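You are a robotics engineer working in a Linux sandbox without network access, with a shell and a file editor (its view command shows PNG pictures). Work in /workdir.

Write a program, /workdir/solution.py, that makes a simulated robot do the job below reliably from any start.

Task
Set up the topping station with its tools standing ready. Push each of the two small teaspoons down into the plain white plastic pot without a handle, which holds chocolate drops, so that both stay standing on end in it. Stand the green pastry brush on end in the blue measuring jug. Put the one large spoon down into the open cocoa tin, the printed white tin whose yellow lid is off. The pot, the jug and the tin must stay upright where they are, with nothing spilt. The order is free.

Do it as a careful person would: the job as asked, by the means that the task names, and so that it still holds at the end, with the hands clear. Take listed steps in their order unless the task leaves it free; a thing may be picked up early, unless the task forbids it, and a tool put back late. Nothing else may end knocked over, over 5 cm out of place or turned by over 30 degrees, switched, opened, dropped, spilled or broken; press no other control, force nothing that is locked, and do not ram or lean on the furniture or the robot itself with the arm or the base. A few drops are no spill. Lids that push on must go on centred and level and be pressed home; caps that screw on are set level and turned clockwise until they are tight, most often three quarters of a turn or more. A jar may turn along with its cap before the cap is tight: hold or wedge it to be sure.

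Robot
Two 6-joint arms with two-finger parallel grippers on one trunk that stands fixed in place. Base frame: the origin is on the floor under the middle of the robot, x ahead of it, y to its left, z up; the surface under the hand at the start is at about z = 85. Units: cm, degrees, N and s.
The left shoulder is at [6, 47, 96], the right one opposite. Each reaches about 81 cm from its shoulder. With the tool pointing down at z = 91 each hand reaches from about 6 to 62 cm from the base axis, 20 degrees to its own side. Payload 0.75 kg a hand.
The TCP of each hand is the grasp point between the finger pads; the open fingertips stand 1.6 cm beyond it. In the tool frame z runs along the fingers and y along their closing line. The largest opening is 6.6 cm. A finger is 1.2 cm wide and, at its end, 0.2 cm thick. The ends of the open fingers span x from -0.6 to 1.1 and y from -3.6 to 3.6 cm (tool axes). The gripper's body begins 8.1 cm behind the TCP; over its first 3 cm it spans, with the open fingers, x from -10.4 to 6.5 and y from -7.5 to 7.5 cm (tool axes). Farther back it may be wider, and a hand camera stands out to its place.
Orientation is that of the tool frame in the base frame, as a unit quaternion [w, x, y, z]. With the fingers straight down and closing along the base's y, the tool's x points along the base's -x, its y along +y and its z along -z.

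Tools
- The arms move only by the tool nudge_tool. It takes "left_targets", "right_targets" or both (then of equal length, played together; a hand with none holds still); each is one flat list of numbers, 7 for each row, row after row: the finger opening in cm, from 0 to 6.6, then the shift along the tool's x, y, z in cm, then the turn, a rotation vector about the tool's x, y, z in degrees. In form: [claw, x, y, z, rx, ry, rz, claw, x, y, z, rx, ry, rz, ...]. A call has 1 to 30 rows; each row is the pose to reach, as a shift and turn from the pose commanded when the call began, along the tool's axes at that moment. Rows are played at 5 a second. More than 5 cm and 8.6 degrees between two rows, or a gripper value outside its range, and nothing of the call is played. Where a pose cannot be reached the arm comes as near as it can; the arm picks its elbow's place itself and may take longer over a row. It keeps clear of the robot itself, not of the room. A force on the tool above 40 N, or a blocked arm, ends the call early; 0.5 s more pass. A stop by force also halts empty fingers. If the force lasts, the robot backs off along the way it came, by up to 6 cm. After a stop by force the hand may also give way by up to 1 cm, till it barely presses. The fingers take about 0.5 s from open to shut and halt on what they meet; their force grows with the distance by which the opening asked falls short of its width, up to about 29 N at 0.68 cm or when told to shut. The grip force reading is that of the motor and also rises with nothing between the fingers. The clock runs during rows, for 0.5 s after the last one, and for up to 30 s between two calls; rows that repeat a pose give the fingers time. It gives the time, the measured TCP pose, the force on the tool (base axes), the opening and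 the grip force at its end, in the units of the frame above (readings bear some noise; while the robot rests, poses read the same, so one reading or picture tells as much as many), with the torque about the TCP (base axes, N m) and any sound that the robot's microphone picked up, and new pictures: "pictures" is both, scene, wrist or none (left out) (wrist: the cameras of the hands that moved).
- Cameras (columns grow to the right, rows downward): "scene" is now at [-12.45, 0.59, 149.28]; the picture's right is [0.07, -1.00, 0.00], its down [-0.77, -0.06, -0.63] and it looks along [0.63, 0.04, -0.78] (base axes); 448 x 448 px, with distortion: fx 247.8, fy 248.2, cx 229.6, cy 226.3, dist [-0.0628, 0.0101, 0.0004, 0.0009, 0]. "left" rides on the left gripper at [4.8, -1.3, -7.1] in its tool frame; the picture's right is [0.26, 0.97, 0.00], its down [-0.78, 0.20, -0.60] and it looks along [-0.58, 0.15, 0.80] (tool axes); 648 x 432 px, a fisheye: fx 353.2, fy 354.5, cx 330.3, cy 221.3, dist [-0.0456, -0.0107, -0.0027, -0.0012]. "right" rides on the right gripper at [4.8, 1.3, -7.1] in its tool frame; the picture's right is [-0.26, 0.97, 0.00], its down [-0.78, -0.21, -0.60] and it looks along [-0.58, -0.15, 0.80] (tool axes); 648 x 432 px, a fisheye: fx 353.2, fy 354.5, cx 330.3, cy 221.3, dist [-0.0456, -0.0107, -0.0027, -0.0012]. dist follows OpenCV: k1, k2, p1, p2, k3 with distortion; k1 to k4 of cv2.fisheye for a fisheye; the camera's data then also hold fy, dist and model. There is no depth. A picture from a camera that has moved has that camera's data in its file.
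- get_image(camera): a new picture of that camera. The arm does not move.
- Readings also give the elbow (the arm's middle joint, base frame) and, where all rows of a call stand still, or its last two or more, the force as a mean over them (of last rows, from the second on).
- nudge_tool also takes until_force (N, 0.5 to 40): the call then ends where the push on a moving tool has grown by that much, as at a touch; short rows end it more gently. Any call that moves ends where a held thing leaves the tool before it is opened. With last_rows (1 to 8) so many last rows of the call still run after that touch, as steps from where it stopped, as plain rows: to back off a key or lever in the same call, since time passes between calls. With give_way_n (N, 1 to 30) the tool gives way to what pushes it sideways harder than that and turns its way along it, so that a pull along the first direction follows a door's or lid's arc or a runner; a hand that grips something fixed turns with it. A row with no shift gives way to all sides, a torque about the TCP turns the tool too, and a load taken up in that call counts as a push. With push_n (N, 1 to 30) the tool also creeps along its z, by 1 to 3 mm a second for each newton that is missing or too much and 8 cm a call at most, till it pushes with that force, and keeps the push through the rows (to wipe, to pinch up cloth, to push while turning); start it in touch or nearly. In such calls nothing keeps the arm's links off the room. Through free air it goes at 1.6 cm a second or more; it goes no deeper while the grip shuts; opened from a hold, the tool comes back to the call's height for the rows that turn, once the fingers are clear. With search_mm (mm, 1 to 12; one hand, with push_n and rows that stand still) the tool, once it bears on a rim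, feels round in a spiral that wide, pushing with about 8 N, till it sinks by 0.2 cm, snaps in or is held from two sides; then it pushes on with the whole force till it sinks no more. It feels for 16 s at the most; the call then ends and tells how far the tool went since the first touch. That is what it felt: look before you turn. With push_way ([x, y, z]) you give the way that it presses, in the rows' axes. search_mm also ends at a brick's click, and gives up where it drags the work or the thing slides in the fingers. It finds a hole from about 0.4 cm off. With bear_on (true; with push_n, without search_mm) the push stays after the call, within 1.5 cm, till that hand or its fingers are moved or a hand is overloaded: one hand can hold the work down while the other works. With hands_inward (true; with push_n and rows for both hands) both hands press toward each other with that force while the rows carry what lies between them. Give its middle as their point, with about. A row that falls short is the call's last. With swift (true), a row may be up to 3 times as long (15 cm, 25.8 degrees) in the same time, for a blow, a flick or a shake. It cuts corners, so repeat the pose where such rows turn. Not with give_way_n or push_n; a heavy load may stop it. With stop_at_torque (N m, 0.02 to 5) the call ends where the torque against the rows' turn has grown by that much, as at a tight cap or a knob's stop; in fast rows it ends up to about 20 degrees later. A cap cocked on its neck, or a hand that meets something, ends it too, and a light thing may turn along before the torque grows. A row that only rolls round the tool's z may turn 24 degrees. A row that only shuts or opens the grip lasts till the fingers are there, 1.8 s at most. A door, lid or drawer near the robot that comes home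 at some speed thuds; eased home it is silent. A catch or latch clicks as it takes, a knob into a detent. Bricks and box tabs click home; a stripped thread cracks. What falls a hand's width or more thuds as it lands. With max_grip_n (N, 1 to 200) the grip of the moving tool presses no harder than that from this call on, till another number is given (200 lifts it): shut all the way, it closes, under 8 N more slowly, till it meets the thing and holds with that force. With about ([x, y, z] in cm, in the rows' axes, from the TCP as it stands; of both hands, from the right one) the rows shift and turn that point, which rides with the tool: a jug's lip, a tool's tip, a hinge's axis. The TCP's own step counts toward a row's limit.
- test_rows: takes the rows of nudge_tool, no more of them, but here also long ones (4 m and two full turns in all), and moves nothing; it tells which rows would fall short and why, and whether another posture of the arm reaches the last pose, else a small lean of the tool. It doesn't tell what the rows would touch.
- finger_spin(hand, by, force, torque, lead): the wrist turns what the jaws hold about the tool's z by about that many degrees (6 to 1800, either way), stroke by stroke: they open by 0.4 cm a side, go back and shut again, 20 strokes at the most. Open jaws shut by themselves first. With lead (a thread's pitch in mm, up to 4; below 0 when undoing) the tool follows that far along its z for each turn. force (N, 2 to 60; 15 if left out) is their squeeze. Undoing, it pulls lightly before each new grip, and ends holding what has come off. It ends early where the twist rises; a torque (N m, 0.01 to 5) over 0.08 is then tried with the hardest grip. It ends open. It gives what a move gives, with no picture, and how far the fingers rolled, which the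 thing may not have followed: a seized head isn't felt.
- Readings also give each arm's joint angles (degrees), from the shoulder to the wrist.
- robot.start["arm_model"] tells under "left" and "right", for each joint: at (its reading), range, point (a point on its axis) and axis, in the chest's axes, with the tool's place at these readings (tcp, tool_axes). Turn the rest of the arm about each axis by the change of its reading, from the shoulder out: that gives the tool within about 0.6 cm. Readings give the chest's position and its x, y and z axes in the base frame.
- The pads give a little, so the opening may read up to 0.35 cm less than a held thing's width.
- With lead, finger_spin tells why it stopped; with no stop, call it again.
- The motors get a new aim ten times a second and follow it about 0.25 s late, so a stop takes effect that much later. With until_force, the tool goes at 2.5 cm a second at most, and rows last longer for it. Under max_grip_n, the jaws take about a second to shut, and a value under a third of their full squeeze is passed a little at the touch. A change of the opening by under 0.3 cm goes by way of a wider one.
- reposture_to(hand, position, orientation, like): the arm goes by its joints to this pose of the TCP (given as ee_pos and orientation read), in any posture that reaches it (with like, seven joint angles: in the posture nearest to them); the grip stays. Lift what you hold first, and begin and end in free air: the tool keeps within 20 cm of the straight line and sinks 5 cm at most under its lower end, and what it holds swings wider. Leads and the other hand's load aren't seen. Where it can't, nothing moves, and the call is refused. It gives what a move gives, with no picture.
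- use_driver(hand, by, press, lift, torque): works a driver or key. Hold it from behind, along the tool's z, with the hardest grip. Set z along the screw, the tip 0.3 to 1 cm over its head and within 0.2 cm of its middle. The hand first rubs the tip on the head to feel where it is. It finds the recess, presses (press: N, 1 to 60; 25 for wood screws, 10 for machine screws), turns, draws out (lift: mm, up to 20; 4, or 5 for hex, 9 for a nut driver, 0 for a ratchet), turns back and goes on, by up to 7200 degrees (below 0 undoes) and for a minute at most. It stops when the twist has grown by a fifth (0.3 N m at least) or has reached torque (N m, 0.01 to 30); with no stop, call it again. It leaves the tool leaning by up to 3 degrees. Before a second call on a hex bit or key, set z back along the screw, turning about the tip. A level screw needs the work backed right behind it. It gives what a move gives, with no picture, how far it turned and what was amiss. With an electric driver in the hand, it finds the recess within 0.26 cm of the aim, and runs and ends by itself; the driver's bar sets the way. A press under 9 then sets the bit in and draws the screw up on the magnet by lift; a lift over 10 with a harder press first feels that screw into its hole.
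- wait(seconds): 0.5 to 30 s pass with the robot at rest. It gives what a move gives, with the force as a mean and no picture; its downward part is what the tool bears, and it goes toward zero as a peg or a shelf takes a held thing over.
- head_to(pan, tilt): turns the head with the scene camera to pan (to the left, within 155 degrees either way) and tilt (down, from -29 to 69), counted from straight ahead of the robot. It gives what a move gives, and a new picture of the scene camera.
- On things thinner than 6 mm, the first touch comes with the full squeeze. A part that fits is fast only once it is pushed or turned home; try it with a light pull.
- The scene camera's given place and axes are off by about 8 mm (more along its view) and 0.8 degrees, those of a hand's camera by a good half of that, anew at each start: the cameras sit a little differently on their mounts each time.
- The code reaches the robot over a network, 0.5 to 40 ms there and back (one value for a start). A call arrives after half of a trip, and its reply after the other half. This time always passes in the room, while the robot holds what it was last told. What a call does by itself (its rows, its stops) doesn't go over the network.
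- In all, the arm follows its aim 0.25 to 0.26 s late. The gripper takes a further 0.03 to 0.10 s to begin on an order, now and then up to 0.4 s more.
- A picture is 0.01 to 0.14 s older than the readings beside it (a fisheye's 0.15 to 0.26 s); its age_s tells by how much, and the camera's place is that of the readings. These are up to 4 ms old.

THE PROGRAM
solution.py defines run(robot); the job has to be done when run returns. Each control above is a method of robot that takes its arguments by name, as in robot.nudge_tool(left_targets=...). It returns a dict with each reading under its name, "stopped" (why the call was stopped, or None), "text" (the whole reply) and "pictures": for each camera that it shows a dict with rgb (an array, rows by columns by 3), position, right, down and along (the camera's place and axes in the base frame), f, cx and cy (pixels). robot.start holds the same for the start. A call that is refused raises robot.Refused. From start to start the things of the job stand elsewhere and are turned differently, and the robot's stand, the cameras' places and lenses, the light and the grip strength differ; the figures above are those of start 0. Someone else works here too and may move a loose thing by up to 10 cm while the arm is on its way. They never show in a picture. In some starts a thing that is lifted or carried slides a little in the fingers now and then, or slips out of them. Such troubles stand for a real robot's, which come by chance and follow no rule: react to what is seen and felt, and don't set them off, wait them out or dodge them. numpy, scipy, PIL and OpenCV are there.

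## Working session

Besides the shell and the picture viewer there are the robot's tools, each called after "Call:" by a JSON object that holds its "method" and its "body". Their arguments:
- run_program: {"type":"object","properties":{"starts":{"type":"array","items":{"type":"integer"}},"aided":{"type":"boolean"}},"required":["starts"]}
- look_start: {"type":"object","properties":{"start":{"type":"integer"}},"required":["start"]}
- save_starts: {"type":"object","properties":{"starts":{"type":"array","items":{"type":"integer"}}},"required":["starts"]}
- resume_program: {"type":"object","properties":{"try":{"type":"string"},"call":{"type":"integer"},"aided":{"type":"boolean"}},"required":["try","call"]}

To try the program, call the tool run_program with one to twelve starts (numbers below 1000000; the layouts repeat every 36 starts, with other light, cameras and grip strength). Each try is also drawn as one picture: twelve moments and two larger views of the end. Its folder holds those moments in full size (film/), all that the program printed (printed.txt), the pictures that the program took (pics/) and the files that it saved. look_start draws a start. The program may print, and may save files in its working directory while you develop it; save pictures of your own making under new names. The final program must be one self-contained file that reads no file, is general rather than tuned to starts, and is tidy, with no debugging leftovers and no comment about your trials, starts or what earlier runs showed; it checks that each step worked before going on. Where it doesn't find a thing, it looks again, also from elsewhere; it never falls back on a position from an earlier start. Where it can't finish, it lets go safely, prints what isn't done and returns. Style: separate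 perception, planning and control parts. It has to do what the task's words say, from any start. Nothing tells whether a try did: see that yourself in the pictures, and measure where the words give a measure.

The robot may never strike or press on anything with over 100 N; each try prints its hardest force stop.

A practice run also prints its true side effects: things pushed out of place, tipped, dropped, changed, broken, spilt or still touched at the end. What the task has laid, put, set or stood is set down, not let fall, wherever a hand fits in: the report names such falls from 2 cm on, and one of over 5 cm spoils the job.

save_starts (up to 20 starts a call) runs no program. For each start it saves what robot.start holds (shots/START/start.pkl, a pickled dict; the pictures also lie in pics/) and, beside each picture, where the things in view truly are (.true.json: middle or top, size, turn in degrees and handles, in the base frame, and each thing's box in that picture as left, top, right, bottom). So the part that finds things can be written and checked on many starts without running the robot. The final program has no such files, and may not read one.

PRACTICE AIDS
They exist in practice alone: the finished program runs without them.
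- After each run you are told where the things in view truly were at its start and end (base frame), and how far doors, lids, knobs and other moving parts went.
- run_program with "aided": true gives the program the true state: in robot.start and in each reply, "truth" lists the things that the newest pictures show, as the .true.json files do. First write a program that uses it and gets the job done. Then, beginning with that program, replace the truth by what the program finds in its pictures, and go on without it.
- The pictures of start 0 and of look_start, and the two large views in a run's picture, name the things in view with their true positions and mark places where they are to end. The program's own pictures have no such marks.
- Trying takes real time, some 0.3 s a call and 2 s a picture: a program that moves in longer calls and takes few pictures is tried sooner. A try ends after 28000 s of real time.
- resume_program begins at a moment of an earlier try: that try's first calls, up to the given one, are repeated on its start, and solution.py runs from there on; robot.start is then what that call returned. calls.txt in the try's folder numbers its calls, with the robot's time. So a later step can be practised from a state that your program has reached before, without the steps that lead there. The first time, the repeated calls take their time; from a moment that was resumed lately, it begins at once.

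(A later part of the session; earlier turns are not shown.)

```bash
cd /workdir; cat src/20_arm.py src/21_plan.py src/30_control.py
```

```text
# ======================================================================================
# Planning: the arm, its body and the room
# ======================================================================================

class Kinematics:
    """A six-joint arm with a spherical wrist. Angles count as on the right arm, the wrist bent down."""
    JOINTS = [0, 1, 3, 4, 5, 6]

    def __init__(self, model, chest):
        points, axes = np.array(model["point"]), np.array(model["axis"])
        upper, fore, hand = points[3] - points[1], points[5] - points[3], model["tcp"] - points[5]
        self.shoulder = points[1] + chest
        self.lengths = norm(np.array([upper, fore, hand]))
        self.crook = float(np.degrees(np.arctan2(np.cross(UP, upper) @ axes[1], upper[2])) - model["at"][1])
        self.signs = np.sign([axes[0, 2], 1, 1, axes[4] @ fore, 1, axes[6] @ hand])
        self.limits = np.array(model["range"])[self.JOINTS].T

    def angles(self, reading):
        return np.array(reading)[self.JOINTS] * self.signs

    def links(self, q):
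        """The elbow, the wrist and the tool's pose."""
        waist = turn_z(q[..., 0])
        elbow = self.shoulder + (waist @ turn_y(q[..., 1] + self.crook))[..., 2] * self.lengths[0]
        fore = waist @ turn_y(q[..., 1] + q[..., 2])
        wrist = elbow + fore[..., 2] * self.lengths[1]
        R = fore @ turn_z(q[..., 3]) @ turn_y(q[..., 4]) @ turn_z(q[..., 5])
        return elbow, wrist, Pose(wrist + R[..., 2] * self.lengths[2], R)

    def tool(self, q):
        return self.links(q)[2]

    def solve(self, tool):
        """Joint angles for tool poses, and their ease: 1 far from all limits, below 0 out of reach."""
        upper, fore, hand = self.lengths
        w = tool.p - tool.R[..., 2] * hand - self.shoulder
        bend = np.arccos(np.clip((norm(w) ** 2 - upper ** 2 - fore ** 2) / (2 * upper * fore), -1, 1))
        lean = np.arctan2(norm(w[..., :2]), w[..., 2]) - np.arctan2(fore * np.sin(bend), upper + fore * np.cos(bend))
        q1, q2, q3 = bearing(w), np.degrees(lean) - self.crook, np.degrees(bend) + self.crook
        M = transposed(turn_z(q1) @ turn_y(q2 + q3)) @ tool.R
        q = vector(q1, q2, q3, bearing(M[..., 2]), np.degrees(np.arccos(np.clip(M[..., 2, 2], -1, 1))),
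                   np.degrees(np.arctan2(M[..., 2, 1], -M[..., 2, 0])))
        to_limit = np.minimum(q - self.limits[0], self.limits[1] - q).min(-1)
        ease = np.min([(upper + fore - 0.6 - norm(w)) / 3.5, (to_limit - 3) / 14, (q[..., 4] - 8) / 18,
                       (100 - np.abs(q1)) / 10, (norm(w[..., :2]) - 6) / 6], 0)
        return q, np.minimum(ease, 1)


HAND_BALLS = np.array(
    [(x, y, -9.6, 2.0) for x in (-1.5, 1.5) for y in (-6.2, -3.0, 3.0, 6.2)]
    + [(5.3, 0, -8.3, 2.4), (-9.2, 0, -12.3, 2.9), (-5.5, 0, -13.3, 2.6),
       (0, 0, -11.5, 3.8), (0, 0, -16.0, 4.2), (0, 0, -20.0, 4.5)])
FINGER_BALLS = np.array([(0.25, 0.1, 1.1, 0.62), (0.2, 0.3, -0.2, 1.05), (0.1, 0.7, -2.1, 1.6),
                         (-1.0, 1.3, -4.2, 1.45), (1.0, 1.3, -4.2, 1.45),
                         (-1.5, 1.7, -6.1, 1.6), (1.5, 1.7, -6.1, 1.6)])


def finger_balls(opening):
    return np.concatenate([(FINGER_BALLS + [0, opening / 2, 0, 0]) * [1, side, 1, 1] for side in (-1, 1)])


def utensil_balls(kind, pose):
    along = np.linspace(0.5, kind.length - 0.8, 8)
    return np.c_[pose.points(kind.spine(along)), kind.half_width(along) + 0.4]


def body_balls(kinematics, q, carried):
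    """Centres and radii of balls that cover an arm; 'carried' are further balls in the tool frame."""
    elbow, wrist, tool = kinematics.links(q)
    t = np.linspace(0, 1, 6)[1:, None]
    local = np.concatenate([carried, HAND_BALLS])
    centres = [tool.points(local[:, :3]), wrist[..., None, :] + (elbow - wrist)[..., None, :] * t,
               elbow[..., None, :] + (kinematics.shoulder - elbow)[..., None, :] * t[:3]]
    return np.concatenate(centres, -2), np.concatenate([local[:, 3], np.full(8, 4.6)])


def vessel_columns(vessel):
    """Upright cylinders that cover a vessel, as rows of x, y, radius, bottom and top."""
    top = vessel.mouth[2]
    columns = [(*vessel.foot[:2], vessel.kind.rim_radius + 0.1, TABLE, top)]
    for way in heading(np.array(vessel.handle_bearings)):
        columns += [(*(vessel.foot + out * way)[:2], 1.4, TABLE + 4, top) for out in (-5.6, 7.0, 9.0)]
    return np.array(columns)


def leaning_columns(vessel):
    """Cylinders that cover the handles that stand out of a vessel, whichever way they lean."""
    return np.reshape([(*vessel.foot[:2], vessel.kind.rim_radius + 0.5 * (one.kind.length - vessel.kind.height),
                        vessel.mouth[2], TABLE + one.kind.length + 1) for one in vessel.holds], (-1, 5))


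def column_gaps(columns, centres):
    """The distance from each point to the nearest column."""
    gaps = np.full(centres.shape[:-1], 99.0)
    for x, y, radius, bottom, top in columns:
        out = np.hypot(centres[..., 0] - x, centres[..., 1] - y) - radius
        over = np.maximum(centres[..., 2] - top, bottom - centres[..., 2])
        gaps = np.minimum(gaps, np.hypot(np.maximum(out, 0), np.maximum(over, 0)) + np.minimum(np.maximum(out, over), 0))
    return gaps


def ball_gaps(balls, centres):
    """The distance from each point to the nearest ball."""
    gaps = np.full(centres.shape[:-1], 99.0)
    for centre, radius in zip(*balls):
        gaps = np.minimum(gaps, norm(centres - centre) - radius)
    return gaps


@dataclass
class Room:
    """What an arm must keep clear of: columns, the other arm, and low things anywhere on the table."""
    columns: np.ndarray
    other_arm: tuple
    watched: Vessel = None      # does not count as hiding itself
    LOW_THINGS = 6.0
    ARM_GAP = 3.0

    def without(self, vessel):
        own = np.concatenate([vessel_columns(vessel), leaning_columns(vessel)])
        return Room(self.columns[norm(self.columns[:, None] - own).min(1) > 0], self.other_arm)

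    def clearance(self, centres, radii, floor=TABLE + LOW_THINGS):
        gaps = np.minimum(column_gaps(self.columns, centres), centres[..., 2] - floor)
        return (np.minimum(gaps, ball_gaps(self.other_arm, centres) - self.ARM_GAP) - radii).min(-1)


def strain(ease):
    """The cost of an ease or a clearance given as a share of the comfortable one."""
    return np.where(ease > 0, 4 * (1 - np.clip(ease, 0, 1)) ** 2, np.inf)


def plan_path(kinematics, room, carried, start, goal):
    """Joint waypoints from start to goal that keep clear of the room, or None."""
    rng = np.random.default_rng(0)
    ends = np.array([start, goal])
    end_gaps = room.clearance(*body_balls(kinematics, ends, carried))
    end_balls = body_balls(kinematics, ends, carried)[0]
    t = np.linspace(0, 1, 15)[:-1, None]

    def costs(vias):
        knots = np.concatenate([np.tile(start, (len(vias), 1, 1)), vias, np.tile(goal, (len(vias), 1, 1))], 1)
        legs = np.diff(knots, axis=1)
        q = (knots[:, :-1, None] + legs[:, :, None] * t).reshape(len(vias), -1, 6)
        centres, radii = body_balls(kinematics, q, carried)
        away = norm(centres[..., None, :, :] - end_balls).max(-1)
        wanted = np.minimum((end_gaps + 0.25 * away).min(-1) - 0.3, 4.0)
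        lack = np.maximum(wanted - room.clearance(centres, radii), 0).max(-1)
        return norm(legs * [2, 2, 1.5, 0.5, 0.8, 0.4]).sum(-1) + 150 * lack, lack

    low = np.maximum(kinematics.limits[0] + 4, [-100, -70, 30, -180, 12, -180])
    high = kinematics.limits[1] - 4
    best = start + np.outer((1 / 3, 2 / 3), goal - start)
    cost, lack = (value[0] for value in costs(best[None]))
    for spread in (1.0, 1.0, 0.5, 0.5, 0.25, 1.5, 1.0, 0.5, 0.25, 0.12):
        if lack == 0:
            break
        noise = rng.normal(size=(90, 2, 6)) * [14, 16, 18, 25, 22, 30] * spread * rng.uniform(0.3, 1.2, (90, 1, 1))
        near_ends = ends + (best - ends) * rng.uniform(0, 1.2, (90, 2, 1))
        vias = np.clip(np.where(rng.random((90, 1, 1)) < 0.5, best, near_ends) + noise, low, high)
        tried, lacks = costs(vias)
        if tried.min() < cost:
            best, cost, lack = vias[tried.argmin()], tried.min(), lacks[tried.argmin()]
    return np.array([*best, goal]) if lack < 1.5 else None


# ======================================================================================
# Planning: grasps, standing places and viewpoints
# ======================================================================================

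NARROW_OPENING = 3.4
HOVER = 5.5
LIFT = 11.0
OVER_RIM = 3.0
RELAY_COST = 4.0


def grasp_pose(hold, side, tilt):
    """The tool in the frame of a lying utensil: tilted towards its head, the fingertips on the table.

    With side 1 the camera is on the side of the head, with -1 on that of the handle's end.
    """
    cos, sin = np.cos(np.radians(tilt)), np.sin(np.radians(tilt))
    x, z = side * vector(cos, 0, sin), vector(sin, 0, -cos)
    R = np.stack([x, np.cross(z, x), z], -1)
    lowest = vector(np.mean(FINGERTIP_X) - 0.55 * side * np.sign(tilt), 0, FINGERTIP_Z)
    middle = vector(np.mean(FINGERTIP_X), 0, FINGERTIP_Z)
    return Pose(vector(hold - (R @ middle)[0], 0, -(R @ lowest)[2]), R)


def lift_costs(kinematics, tools, heights, clearance):
    """The strain of going straight up and down through the heights over each tool pose."""
    q, ease = kinematics.solve(tools[:, None].shifted(np.outer(heights, UP)))
    costs = strain(ease.min(-1)) + strain(2 - np.abs(np.diff(q, axis=1)).max((1, 2)) / 30)
    able = np.isfinite(costs)
    if able.any():
        costs[able] += 1.5 * strain(clearance(q[able]).min(-1))
    return costs


def lying_costs(kinematics, room, grasp, poses):
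    """The strain of taking up, or laying down, a utensil that lies in each of the poses."""
    def clearance(q):
        return (room.clearance(*body_balls(kinematics, q, finger_balls(NARROW_OPENING)), 0) - 0.8) / 3.2
    return lift_costs(kinematics, poses @ grasp, (0, HOVER, LIFT), clearance)


def standing_poses(kind, vessel):
    """Poses of a utensil with its tip on the vessel's floor, and their costs.

    Two teaspoons share the pot, so they go off its middle, and the first rather not near the hand.
    """
    shared = kind is TEASPOON
    rows = grid(np.arange(0, 360, 10), (-6, 0, 6, 12), np.arange(0, 360, 45) if shared else (0,))
    facing, lean, side = rows.T
    R = turn_z(facing) @ turn_y(90 + lean)
    spots = vessel.foot + heading(facing + side) * (2.1 if shared else 0) + UP * (vessel.kind.floor + 3)
    costs = (lean / (7 if shared else 14)) ** 2 + shared * 0.4 * (1 + np.cos(np.radians(side)))
    return Pose(spots - rotated(R, kind.spine(kind.length - 3)), R), costs


def plan_stand(kinematics, room, load, vessel, eye, near=None):
    """The best pose in the vessel for a held utensil, and its cost.

    The hand should not hide it from the eye, and should rather stay near the given pose.
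    """
    kind = load.kind
    poses, costs = standing_poses(kind, vessel)
    standing = [Utensil(other.kind, other.pose.shifted(vessel.foot)) for other in vessel.holds]
    own = vessel_columns(vessel)
    around = room.without(vessel)
    handles = [(*point[:2], 0.7, point[2] - 1, point[2] + 0.5) for other in standing for point in other.spine()]
    for other in standing:
        apart = norm(poses.points(kind.spine(np.array([2, kind.head])))[..., None, :2] - other.spine()[:, :2])
        costs += strain((apart.min((1, 2)) - 1.8) / 2.0)

    def clearance(q):
        centres, radii = body_balls(kinematics, q, finger_balls(1.5))
        tight = (column_gaps(np.array([*own, *handles]), centres) - radii).min(-1)
        return np.minimum((around.clearance(centres, radii) - 0.8) / 3.2, (tight + 0.3) / 1.8)

    tools = poses @ load.pose.inverse()
    costs += 3 * np.maximum(1 - np.abs(wrapped(bearing(tools.R[..., 2]) - bearing(vessel.foot - eye))) / 35, 0)
    if near is not None:
        costs += (norm(rotvec_of(near.R.T @ tools.R)) / 8) ** 2 + norm((tools.p - near.p)[:, :2]) / 2
    costs += lift_costs(kinematics, tools, np.linspace(0, vessel.kind.height + OVER_RIM, 4), clearance)
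    return poses[np.argmin(costs)], costs.min()


@dataclass
class Plan:
    """Which hand takes a utensil and how. With 'relay' it first lays it down there, to take it anew."""
    cost: float
    hand: str
    grasp: Pose
    relay: Pose = None

    def likeness(self, other):
        return (self.hand == other.hand) / (1 + norm(rotvec_of(self.grasp.R.T @ other.grasp.R)) / 20)


def plan_pick(arms, rooms, utensil, vessel, eye, bare_poses, failed):
    """The easiest way to get a lying utensil into its vessel, or None. It shuns plans like the failed ones."""
    kind = utensil.kind
    ways = []
    for hand, side, tilt in itertools.product(HANDS, (1, -1), kind.tilts):
        grasp = grasp_pose(kind.hold, side, tilt)
        ways.append((hand, grasp, plan_stand(arms[hand], rooms[hand], Utensil(kind, grasp.inverse()), vessel, eye)[1]))

    def lying(hand, grasp, poses):
        return lying_costs(arms[hand], rooms[hand], grasp, poses) + angle_between(grasp.R[:, 2], -UP) / 100

    plans = [Plan(lying(hand, grasp, utensil.pose[None])[0] + stand, hand, grasp) for hand, grasp, stand in ways]
    if (failed or min(plan.cost for plan in plans) > RELAY_COST + 1) and len(bare_poses.p):
        onward = np.min([lying(hand, grasp, bare_poses) + stand for hand, grasp, stand in ways], 0)
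        onward += RELAY_COST + norm(bare_poses.p - utensil.pose.p) / 100
        for hand, side, tilt, share in itertools.product(HANDS, (1, -1), (-22, 0, 22), (0.25, 0.42)):
            grasp = grasp_pose(share * kind.length, side, tilt)
            pick = lying(hand, grasp, utensil.pose[None])[0] - share
            if np.isfinite(pick):
                total = pick + lying(hand, grasp, bare_poses) + onward
                plans.append(Plan(total.min(), hand, grasp, bare_poses[np.argmin(total)]))
    best = min(plans, key=lambda plan: plan.cost + sum(3 * plan.likeness(other) for other in failed))
    return best if np.isfinite(best.cost) else None


def plan_view(kinematics, room, sight, points, distances, elevations, liking):
    """Joint angles from which a hand's camera sees the points well, or None.

    'sight' is a view of that camera in the tool's frame; 'liking' adds costs for angles and camera places.
    """
    aim = unit(vector(np.mean(FINGERTIP_X) + 1.0, 0, FINGERTIP_Z) - sight.pose.p)
    across = unit(np.cross(aim, (1, 0, 0)))
    rows = grid(np.arange(0, 360, 15), elevations, np.arange(0, 360, 20), distances)
    rays = turn_z(rows[:, 0]) @ turn_y(90 + rows[:, 1]) @ turn_z(rows[:, 2])
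    R = rays @ np.array([np.cross(across, aim), across, aim])
    eyes = (points.min(0) + points.max(0)) / 2 - rays[..., 2] * rows[:, 3:]
    tools = Pose(eyes - R @ sight.pose.p, R)
    q, ease = kinematics.solve(tools)
    shown = sight.free[sight.pixels(tools.inverse().points(points))].mean(-1)
    costs = strain(ease) + 10 * (1 - shown) + liking(q, eyes) + rows[:, 3] / 10
    few = np.argsort(costs)[:1500]
    lines = points + (eyes[few, None, None] - points) * np.linspace(0.1, 0.9, 12)[:, None, None]
    screens = room.without(room.watched).columns if room.watched else room.columns
    hidden = (np.minimum(column_gaps(screens, lines), ball_gaps(room.other_arm, lines)) < 0.5).any(1).mean(-1)
    clearance = room.clearance(*body_balls(kinematics, q[few], finger_balls(FULL_OPENING)))
    costs = costs[few] + 10 * hidden + strain((clearance - 2) / 4)
    return q[few[np.argmin(costs)]] if np.isfinite(costs.min()) else None


# ======================================================================================
# Control: moving the soft arms
# ======================================================================================

class Trouble(Exception):
    """A step did not work; the job looks anew and tries again."""


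class Moved(Trouble):
    """A vessel no longer stands where the step was planned for."""


class Link:
    """The robot with its newest readings."""

    def __init__(self, robot):
        self.robot = robot
        self.readings = dict(robot.start)

    def call(self, name, **arguments):
        try:
            reply = getattr(self.robot, name)(**arguments)
        except self.robot.Refused as refusal:
            raise Trouble(f"{name} was refused: {refusal}") from refusal
        self.readings.update(reply)
        return reply

    def picture(self, camera):
        return self.call("get_image", camera=camera)["pictures"][camera]


def subdivided(kinematics, knots, step, swing):
    """Joint knots with more between them, so that the tool goes at most 'step' cm and 'swing' degrees."""
    path = [knots[0]]
    for a, b in zip(knots, knots[1:]):
        t = np.linspace(0, 1, 9)[:, None]
        tools = kinematics.tool(a + (b - a) * t)
        turned = norm(rotvec_of(transposed(tools.R[:-1]) @ tools.R[1:]))
        need = 8 * max(norm(np.diff(tools.p, axis=0)).max() / step, turned.max() / swing, np.abs(b - a).max() / 90)
        path += list(a + (b - a) * np.linspace(0, 1, int(need) + 2)[1:, None])


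class Arm:
    """One arm. Each joint trails its command by its friction, which the commands make up for."""

    def __init__(self, link, hand):
        self.link, self.hand = link, hand
        self.kinematics = Kinematics(link.readings["arm_model"][hand], np.array(link.readings["chest position"]))
        self.ways = np.zeros(6)
        self.command = self.q - self.trail(self.q, self.ways)
        self.claw = FULL_OPENING
        self.load = None        # the held utensil, in the tool frame
        self.grasp = None       # how it was taken from the table
        self.mount_errors = []
        self.sight = self.set_right(View(link.readings["pictures"][hand]))
        self.sight.pose = self.tool.inverse() @ self.sight.pose

    @property
    def q(self):
        return self.kinematics.angles(self.link.readings[self.hand + "_joint angles"])

    @property
    def tool(self):
        return self.kinematics.tool(self.q)

    @property
    def opening(self):
        return self.link.readings[self.hand + "_opening"]

    def carried(self):
        """Balls that cover the fingers and what they hold, in the tool frame."""
        fingers = finger_balls(self.opening)
        return np.concatenate([fingers, utensil_balls(self.load.kind, self.load.pose)]) if self.load else fingers

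    def balls(self):
        return body_balls(self.kinematics, self.q, self.carried())

    def trail(self, q, ways):
        """The reading less the command, for joints that last moved in the given ways (1 or -1)."""
        elbow, wrist, tool = self.kinematics.links(q)
        out = heading(q[0])
        load = ((elbow - self.kinematics.shoulder) @ out + 0.5 * (wrist - elbow) @ out + 0.15 * (tool.p - wrist) @ out) / 30
        middle = np.array([0, 0.2 + 1.0 * load, 0.43, 0, 0.1, 0])
        friction = np.array([0.14, 0.45 + 0.6 * abs(load), 0.33, 0.16, 0.2, 0.25])
        return middle - friction * ways

    def follow(self, knots, step=3.5, learn=True, start=None):
        """Moves through joint knots. With 'start', goes on from that aim, as when pressing on something."""
        before = self.q
        path = subdivided(self.kinematics, [before if start is None else start, *knots], step, 2.1 * step)
        commands, reached = [self.command], path[0].copy()
        moved = np.zeros(6)
        for i, q in enumerate(path[1:], 1):
            ahead = path[min(i + 1, len(path) - 1)] - reached
            ways = np.where(np.abs(ahead) > 0.15, np.sign(ahead), self.ways)
            if (ways != self.ways).any():
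                commands.append(reached - self.trail(reached, ways))
            aim = np.where(ways * (q - reached) > 0, q, reached)
            moved = np.where(ways != self.ways, 0, moved) + np.abs(aim - reached)
            self.ways, reached = ways, aim
            commands.append(reached - self.trail(reached, ways))
        commands = np.clip(commands, self.kinematics.limits[0] + 0.5, self.kinematics.limits[1] - 0.5)
        self.play([*subdivided(self.kinematics, commands, 4.7, 8.2)[1:], commands[-1]])
        if learn:
            miss = self.q - self.command - self.trail(self.q, self.ways)
            self.command = self.command + np.where(moved > 0.25, 0.8, 0.4) * miss

    def play(self, commands, **options):
        """Plays joint commands as rows of the tool."""
        for i in range(0, len(commands), 30):
            chunk = np.array(commands[i:i + 30])
            relative = self.kinematics.tool(self.command).inverse() @ self.kinematics.tool(chunk)
            rows = np.c_[np.full(len(chunk), self.claw), relative.p, rotvec_of(relative.R)]
            reply = self.link.call("nudge_tool", **{self.hand + "_targets": rows.ravel().tolist()}, **options)
            self.command = chunk[-1]
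            if reply["stopped"] or np.abs(self.q - self.command).max() > 12:
                self.ways, self.command = np.zeros(6), self.q
                raise Trouble(f"the {self.hand} arm was stopped: {reply['stopped']}")

    def grip(self, claw, **options):
        self.claw = claw
        self.play([self.command] * 2, **options)

    def let_go(self):
        self.grip(min(self.opening + 2.2, FULL_OPENING))
        self.load = None

    def check_load(self):
        if self.opening < 0.04:
            name, self.load = self.load.kind.name, None
            raise Trouble(f"the {name} is not in the hand")

    def fingertip_height(self):
        return self.tool.point(vector(np.mean(FINGERTIP_X) + np.array([-0.55, 0.55]), 0, FINGERTIP_Z))[:, 2].min()

    def line(self, start, goal):
        """Joint knots along a straight line of the tool."""
        swing = rotvec_of(start.R.T @ goal.R)
        t = np.linspace(0, 1, int(norm(goal.p - start.p) / 1.5 + norm(swing) / 4) + 2)[1:, None]
        knots, ease = self.kinematics.solve(Pose(start.p + (goal.p - start.p) * t, start.R @ turn(swing * t)))
        if ease.min() < -0.15 or np.abs(np.diff(np.vstack([self.q, knots]), axis=0)).max() > 60:
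            raise Trouble(f"the {self.hand} hand cannot go straight there")
        return knots

    def slide_to(self, goal, step=1.5, within=0.25):
        """Goes straight to a pose through free air and corrects until it is there."""
        for _ in range(3):
            self.follow(self.line(self.tool, goal), step)
            if norm(self.tool.p - goal.p) < within:
                return
        if norm(self.tool.p - goal.p) > 1.5:
            raise Trouble(f"the {self.hand} hand was held up on its way")

    def rise(self, height):
        """Goes straight up by that height, or by as much of it as the arm reaches."""
        heights = np.linspace(0, height, 12)
        reached = np.minimum.accumulate(self.kinematics.solve(self.tool.shifted(np.outer(heights, UP)))[1]) > -0.15
        if reached[1]:
            self.slide_to(self.tool.shifted(UP * heights[reached][-1]), within=1.0)

    def press(self, way, most, lag=0.45, step=0.3, keep=0.2):
        """Creeps along a way until the hand falls behind by 'lag' cm, and eases that to 'keep' cm.

        Tells whether it met something.
        """
        origin = self.tool
        aim, q = origin, self.q
        depths = np.linspace(0, most, int(np.ceil(most / step)) + 1)
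        commands = [self.command]
        for depth in depths[1:]:
            goal = origin.shifted(way * depth)
            knots = self.line(aim, goal)
            self.follow(knots, 1.0, learn=False, start=q)
            aim, q = goal, knots[-1]
            commands.append(self.command)
            reached = (self.tool.p - origin.p) @ way
            if depth - reached > lag:
                self.play([[np.interp(reached + keep, depths[:len(commands)], joint) for joint in np.transpose(commands)]])
                return True
        return False

    def view(self):
        return self.set_right(View(self.link.picture(self.hand)))

    def set_right(self, view):
        """Corrects the place of the hand's camera by the fingers in its picture, and masks them."""
        tool = self.tool
        if self.opening > FULL_OPENING - 0.1 and len(self.mount_errors) < 5:
            error = camera_mount_error(view, tool)
            self.mount_errors += [] if error is None else [error]
        if self.mount_errors:
            view.pose = view.pose.shifted(tool.R @ np.median(self.mount_errors, 0))
        for side in (-1, 1):
            view.hide(tool.point(finger_body(side, self.opening)), 5 if self.mount_errors else 20)
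        return view
```

```bash
cd /workdir; cat src/40_job.py
```

```text
# ======================================================================================
# Control: the two arms at the table
# ======================================================================================

PARKED = np.array([0, -45, 105, 0, 110, 0.0])
HEAD_TILT = 44


class Station:
    """The robot at the table: moves the arms past the things and keeps track of these."""

    def __init__(self, robot):
        self.link = Link(robot)
        self.arms = {hand: Arm(self.link, hand) for hand in HANDS}
        self.table = Table()
        self.scene = None       # the scene camera's view with both arms parked

    def other(self, arm):
        return next(other for other in self.arms.values() if other is not arm)

    def room(self, arm):
        return Room(self.table.columns(), self.other(arm).balls())

    def travel(self, arm, goal):
        """Takes an arm to joint angles, around whatever is in the way."""
        path = plan_path(arm.kinematics, self.room(arm), arm.carried(), arm.q, goal)
        if path is None:
            raise Trouble(f"the {arm.hand} arm finds no free way")
        arm.follow(path, 2.5 if arm.load else 3.5)

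    def travel_to(self, arm, pose):
        q, ease = arm.kinematics.solve(pose)
        if ease < -0.1:
            raise Trouble(f"the {arm.hand} hand does not reach there")
        self.travel(arm, q)

    def park(self, arm):
        if np.abs(arm.q - PARKED).max() > 8:
            self.travel(arm, PARKED)
        if arm.claw < FULL_OPENING:
            arm.grip(FULL_OPENING)

    def park_both(self):
        first, second = sorted(self.arms.values(), key=lambda arm: -arm.tool.p[2])
        try:
            self.park(first)
        finally:
            self.park(second)
        self.park(first)

    def scene_view(self):
        """A picture of the scene camera with the arms masked."""
        view = View(self.link.picture("scene"), 2)
        view.pose = view.pose.shifted(self.table.shift)
        for arm in self.arms.values():
            view.hide_balls(*body_balls(arm.kinematics, arm.q, finger_balls(arm.opening)), 1.5)
        return view

    def view_of(self, arm, points, distances, elevations, liking, room=None):
        """Takes a hand's camera to where it sees the points, and gives its view."""
        q = plan_view(arm.kinematics, room or self.room(arm), arm.sight, points, distances, elevations, liking)
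        if q is None:
            raise Trouble(f"the {arm.hand} hand finds no place to look from")
        self.travel(arm, q)
        view = arm.view()
        view.hide_balls(*self.other(arm).balls(), 1.0)
        return view

    def survey(self, kinds):
        """Parks the arms and finds the vessels and the lying utensils with the scene camera."""
        self.park_both()
        self.scene = self.scene_view()
        if self.table.edge is None:
            self.table.edge = find_front_edge(self.scene)
        self.table.note_vessels(self.scene)
        self.table.lying = self.table.utensils_in(self.scene, kinds, table_area((15, 84), (-62, 62), 0.5))

    def other_views(self):
        """Views from elsewhere: with the head turned, then with the hands over the table."""
        for pan in (25, -25, 0):
            self.link.call("head_to", pan=pan, tilt=HEAD_TILT)
            yield self.scene_view()
        for x, y in itertools.product((36, 58), (10, -12, 32, -36)):
            arm = self.arms["left" if y > 0 else "right"]
            self.park(self.other(arm))
            yield self.view_of(arm, area_around((x, y), 9, 9), (34, 42), (45, 60, 75), lambda q, eyes: 0)

    def search(self, kind, futile):
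        """Looks from elsewhere until a utensil of that kind and its vessel are found."""
        views = self.other_views()
        for view in views:
            if kind.vessel not in self.table.vessels:
                self.table.note_vessels(view)
            for one in self.table.utensils_in(view, [kind], table_area((15, 84), (-62, 62), 0.5)):
                if not any(overlap(one, known) and known.kind is one.kind for known in self.table.lying):
                    self.table.lying.append(one)
            if kind.vessel in self.table.vessels and self.table.candidate(kind, futile):
                break
        self.link.call("head_to", pan=0, tilt=HEAD_TILT)
        self.park_both()


# ======================================================================================
# Control: taking utensils up and laying them down
# ======================================================================================

def inspect(station, arm, utensil, grasp):
    """What a hand's camera finds at and around the place of a lying utensil, the surest first."""
    over = arm.kinematics.solve((utensil.pose @ grasp).shifted(UP * HOVER))[0]
    view = station.view_of(arm, utensil.spine(), (27, 33), (55, 70, 85),
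                           lambda q, eyes: norm((q - over) * [2, 1, 1, 0.7, 1, 0.5]) / 25)
    found = station.table.utensils_in(view, [utensil.kind], area_around(utensil.middle, 16, 0.4))
    return [one for one in found if one.score > 0.25]


def find_handle(arm, utensil, hold, reach):
    seen = refit_handle(arm.view(), utensil, hold, reach)
    if seen.score < 0.2:
        raise Trouble(f"the {utensil.kind.name} is no longer under the hand")
    return seen


def take(station, arm, utensil, grasp):
    """Sets the fingertips on the table on both sides of a handle, grips it and lifts it."""
    kind, hold = utensil.kind, grasp.point((0, 0, FINGERTIP_Z))[0]
    station.travel_to(arm, (utensil.pose @ grasp).shifted(UP * HOVER))
    utensil = find_handle(arm, utensil, hold, 3.6)
    arm.slide_to((utensil.pose @ grasp).shifted(UP * (HOVER - 1.5)))
    arm.grip(NARROW_OPENING)
    for _ in range(4):
        arm.slide_to((utensil.pose @ grasp).shifted(UP * 1.6))
        if not arm.press(-UP, 4.5):
            raise Trouble("the fingers do not find the table")
        touched = utensil.pose.shifted(UP * np.clip(arm.fingertip_height() - utensil.pose.p[2], -2, 0.8))
        utensil = find_handle(arm, Utensil(kind, touched), hold, 1.8)
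        miss = (utensil.pose.inverse() @ arm.tool).p - grasp.p
        if abs(miss[0]) < 0.2 * hold and abs(miss[1]) < 0.7 and miss[2] < 0.2:
            break
        arm.rise(1.6)
    else:
        raise Trouble(f"the fingers do not get around the {kind.name}")
    arm.grip(0)
    arm.grasp = grasp.shifted([miss[0], 0, 0])
    arm.load = Utensil(kind, arm.grasp.inverse())
    arm.check_load()
    arm.rise(LIFT)
    arm.check_load()
    if arm.opening < kind.half_width(hold) + kind.thickness / 2 and kind is not BRUSH:
        centre, R = kind.spine(hold), turn((90, 0, 0))
        arm.load.pose = arm.load.pose @ Pose(centre - R @ centre, R)


def lay(station, arm, pose):
    """Lays the held utensil on the table."""
    tool = pose @ arm.grasp
    station.travel_to(arm, tool.shifted(UP * HOVER))
    arm.slide_to(tool.shifted(UP * 2.0))
    arm.press(-UP, 4.5)
    arm.let_go()
    arm.rise(LIFT)


def put_back(station, arm):
    """Lays the held utensil on the nearest bare place."""
    poses = station.table.bare_poses(arm.load.kind)
    costs = lying_costs(arm.kinematics, station.room(arm), arm.grasp, poses) + norm(poses.p - arm.tool.p) / 30
    if not np.isfinite(costs).any():
        raise Trouble(f"there is no place to lay the {arm.load.kind.name}")
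    lay(station, arm, poses[np.argmin(costs)])


# ======================================================================================
# Control: standing a utensil in its vessel
# ======================================================================================

class Insertion:
    """One hand stands its utensil in the vessel; the other hand's camera and the scene camera watch."""

    def __init__(self, station, arm):
        self.station, self.arm, self.watcher = station, arm, station.other(arm)
        self.kind = arm.load.kind
        self.vessel = station.table.vessels[self.kind.vessel]
        self.over = UP * (self.vessel.kind.height + OVER_RIM)
        self.before = None

    def carry_out(self):
        arm = self.arm
        tool = self.standing_tool()
        self.set_watch(tool)
        self.station.travel_to(arm, tool.shifted(self.over))
        for _ in range(5):
            arm.check_load()
            self.measure()
            tool = self.standing_tool(arm.tool)
            miss = norm(arm.tool.point(arm.load.tip) - tool.point(arm.load.tip) - self.over)
            arm.slide_to(tool.shifted(self.over))
            if miss < 0.9:
                return self.lower(tool)
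        raise Trouble(f"the {self.kind.name} does not get over the {self.vessel.kind.name}")

    def standing_tool(self, near=None):
        """The tool's pose with the held utensil on the vessel's floor."""
        arm, station = self.arm, self.station
        room = Room(station.table.columns(self.vessel), self.watcher.balls())
        pose, cost = plan_stand(arm.kinematics, room, arm.load, self.vessel, station.scene.pose.p, near)
        if not np.isfinite(cost):
            raise Trouble(f"the {self.kind.name} cannot be stood up as it is held")
        return pose @ arm.load.pose.inverse()

    def set_watch(self, tool):
        """Brings the other hand's camera to where it sees the vessel and the place over it."""
        arm, station = self.arm, self.station
        coming = Utensil(self.kind, (tool @ arm.load.pose).shifted(self.over))
        arrived = arm.kinematics.solve(tool.shifted(self.over))[0]
        centres, radii = body_balls(arm.kinematics, np.linspace(arm.q, arrived, 3), finger_balls(1.0))
        room = Room(station.table.columns(self.vessel), (np.concatenate(centres), np.tile(radii, 3)), self.vessel)
        scene_ray = coming.tip - station.scene.pose.p

        def liking(q, eyes):
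            crossing = 90 - np.abs(90 - angle_between(coming.tip - eyes, scene_ray))
            return 2 * strain((crossing - 15) / 50)

        points = np.concatenate([vessel_body(self.vessel)[1::4], [self.vessel.foot] * 3, coming.spine()[3:]])
        self.before = station.view_of(self.watcher, points, (34, 42, 50, 60), (15, 27, 39, 51), liking, room)

    def watch_view(self):
        view = self.watcher.view()
        if align_view(view, self.vessel, 7) < 0.25:
            raise Trouble(f"the {self.vessel.kind.name} is not seen from the side")
        return view

    def measure(self):
        """Measures the held utensil against the vessel, and corrects the grip and the vessel's place by it."""
        arm, table = self.arm, self.station.table
        scene = self.station.scene_view()
        if table.note_vessels(scene):
            raise Moved("a vessel was moved")
        scene.pose = scene.pose.shifted(self.vessel.foot - table.vessels[self.vessel.kind].foot)
        guess = Utensil(self.kind, arm.tool @ arm.load.pose)
        seen, scores = fit_held([(self.watch_view(), self.before), (scene, self.station.scene)], guess)
        if scores[0] < 0.25:
            raise Trouble(f"the {self.kind.name} is not seen in the hand")
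        offset = seen.at(self.kind.hold) - guess.at(self.kind.hold)
        arm.load = Utensil(self.kind, arm.tool.inverse() @ seen.pose.shifted(-offset))
        self.vessel = replace(self.vessel, foot=self.vessel.foot - offset)

    def lower(self, tool):
        """Takes the utensil down to the vessel's floor and lets go. Tells whether it is then seen standing."""
        arm = self.arm
        if arm.press(-UP, OVER_RIM + 2, lag=0.9, step=1.0):
            raise Trouble(f"the {self.kind.name} has met the rim")
        arm.slide_to(tool.shifted(UP * 2.0), step=0.8)
        arm.press(-UP, 4.0, lag=0.7)
        if arm.tool.p[2] > tool.p[2] + 2:
            raise Trouble(f"the {self.kind.name} does not go down")
        placed = Utensil(self.kind, arm.tool @ arm.load.pose)
        arm.let_go()
        known = self.station.table.vessels[self.vessel.kind]
        known.holds += (replace(placed, pose=placed.pose.shifted(-self.vessel.foot)),)
        arm.rise(LIFT)
        view = self.watch_view()
        view.hide_balls(*arm.balls(), 1.0)
        return fit_standing(view, self.before, self.vessel, placed).score > 0.2


# ======================================================================================
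# The job
# ======================================================================================

class Job:
    ROUNDS = 22

    def __init__(self, robot):
        self.station = Station(robot)
        self.table = self.station.table
        self.todo = [TEASPOON, TEASPOON, SPOON, BRUSH]
        self.failed = {kind: [] for kind in self.todo}      # the plans that did not work
        self.setbacks = dict.fromkeys(self.todo, 0)
        self.futile = []                                    # places where a hand's camera found nothing
        self.unsure = []

    def carry_out(self):
        station = self.station
        station.link.call("head_to", pan=0, tilt=HEAD_TILT)
        for _ in range(self.ROUNDS):
            if not self.todo:
                break
            kind = min(self.todo, key=lambda kind: self.setbacks[kind] // 2)
            try:
                station.survey((TEASPOON, SPOON, BRUSH))
                self.advance(kind)
            except Trouble as trouble:
                print(f"{kind.name}: {trouble}")
                self.setbacks[kind] += 1
                self.clear_hands()
        self.finish()

    def plan(self, utensil):
        station, kind = self.station, utensil.kind
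        plan = plan_pick({hand: arm.kinematics for hand, arm in station.arms.items()},
                         {hand: Room(self.table.columns(), body_balls(station.other(arm).kinematics, PARKED, FINGER_BALLS))
                          for hand, arm in station.arms.items()},
                         utensil, self.table.vessels[kind.vessel], station.scene.pose.p,
                         self.table.bare_poses(kind, utensil), self.failed[kind])
        if plan is None:
            raise Trouble("no hand gets at it")
        return plan

    def locate(self, kind):
        """A utensil of that kind, seen by the camera of the hand that is to take it, and the plan for it."""
        station, table = self.station, self.table
        if kind.vessel not in table.vessels or not table.candidate(kind, self.futile):
            station.search(kind, self.futile)
        utensil = table.candidate(kind, self.futile)
        if kind.vessel not in table.vessels or not utensil:
            self.futile = []
            raise Trouble("it or its vessel is not found")
        for _ in range(3):
            plan = self.plan(utensil)
            arm = station.arms[plan.hand]
            station.park(station.other(arm))
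            found = [one for one in inspect(station, arm, utensil, plan.grasp) if one.kind is kind]
            if not found:
                self.futile.append(utensil)
                raise Trouble("it is not where it seemed to be")
            seen = min(found, key=lambda one: norm(one.middle - utensil.middle))
            if norm(seen.middle - utensil.middle) < 5 and abs(wrapped(seen.yaw - utensil.yaw)) < 10:
                table.lying.remove(utensil)
                table.correct(seen.middle - utensil.middle)
                return seen, plan
            table.lying = [seen] + [one for one in table.lying if one is not utensil and not overlap(one, seen)]
            utensil = seen
        raise Trouble("it does not lie still")

    def advance(self, kind):
        """Gets one utensil into its vessel, or to a place from where that can be done."""
        utensil, plan = self.locate(kind)
        arm = self.station.arms[plan.hand]
        self.failed[kind].append(plan)
        take(self.station, arm, utensil, plan.grasp)
        if plan.relay:
            lay(self.station, arm, plan.relay)
            self.failed[kind] = []
            return
        for _ in range(3):
            try:
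                if not Insertion(self.station, arm).carry_out():
                    self.unsure.append(kind)
                self.todo.remove(kind)
                self.failed[kind] = []
                return
            except Moved:
                arm.rise(4)
        raise Trouble("the vessels do not stand still")

    def clear_hands(self):
        """Lifts the hands away from the things, and lays down what they hold."""
        for arm in sorted(self.station.arms.values(), key=lambda arm: arm.load is not None):
            try:
                if arm.load:
                    arm.check_load()
                    arm.rise(max(TABLE + 19 - arm.tool.point(arm.load.tip)[2], 1))
                    put_back(self.station, arm)
                else:
                    arm.rise(max(TABLE + 19 - arm.tool.p[2], 1))
                    self.station.park(arm)
            except Trouble as trouble:
                print(f"clearing the {arm.hand} hand: {trouble}")

    def finish(self):
        try:
            self.station.park_both()
        except Trouble as trouble:
            print(f"parking the arms: {trouble}")
        for kind in self.todo:
            print(f"Not done: a {kind.name} is not in the {kind.vessel.name}.")
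        for kind in self.unsure:
            print(f"Not confirmed: a {kind.name} was let go in the {kind.vessel.name}, but not seen standing.")
        if not self.todo and not self.unsure:
            print("The topping station is set up.")


def run(robot):
    Job(robot).carry_out()
```

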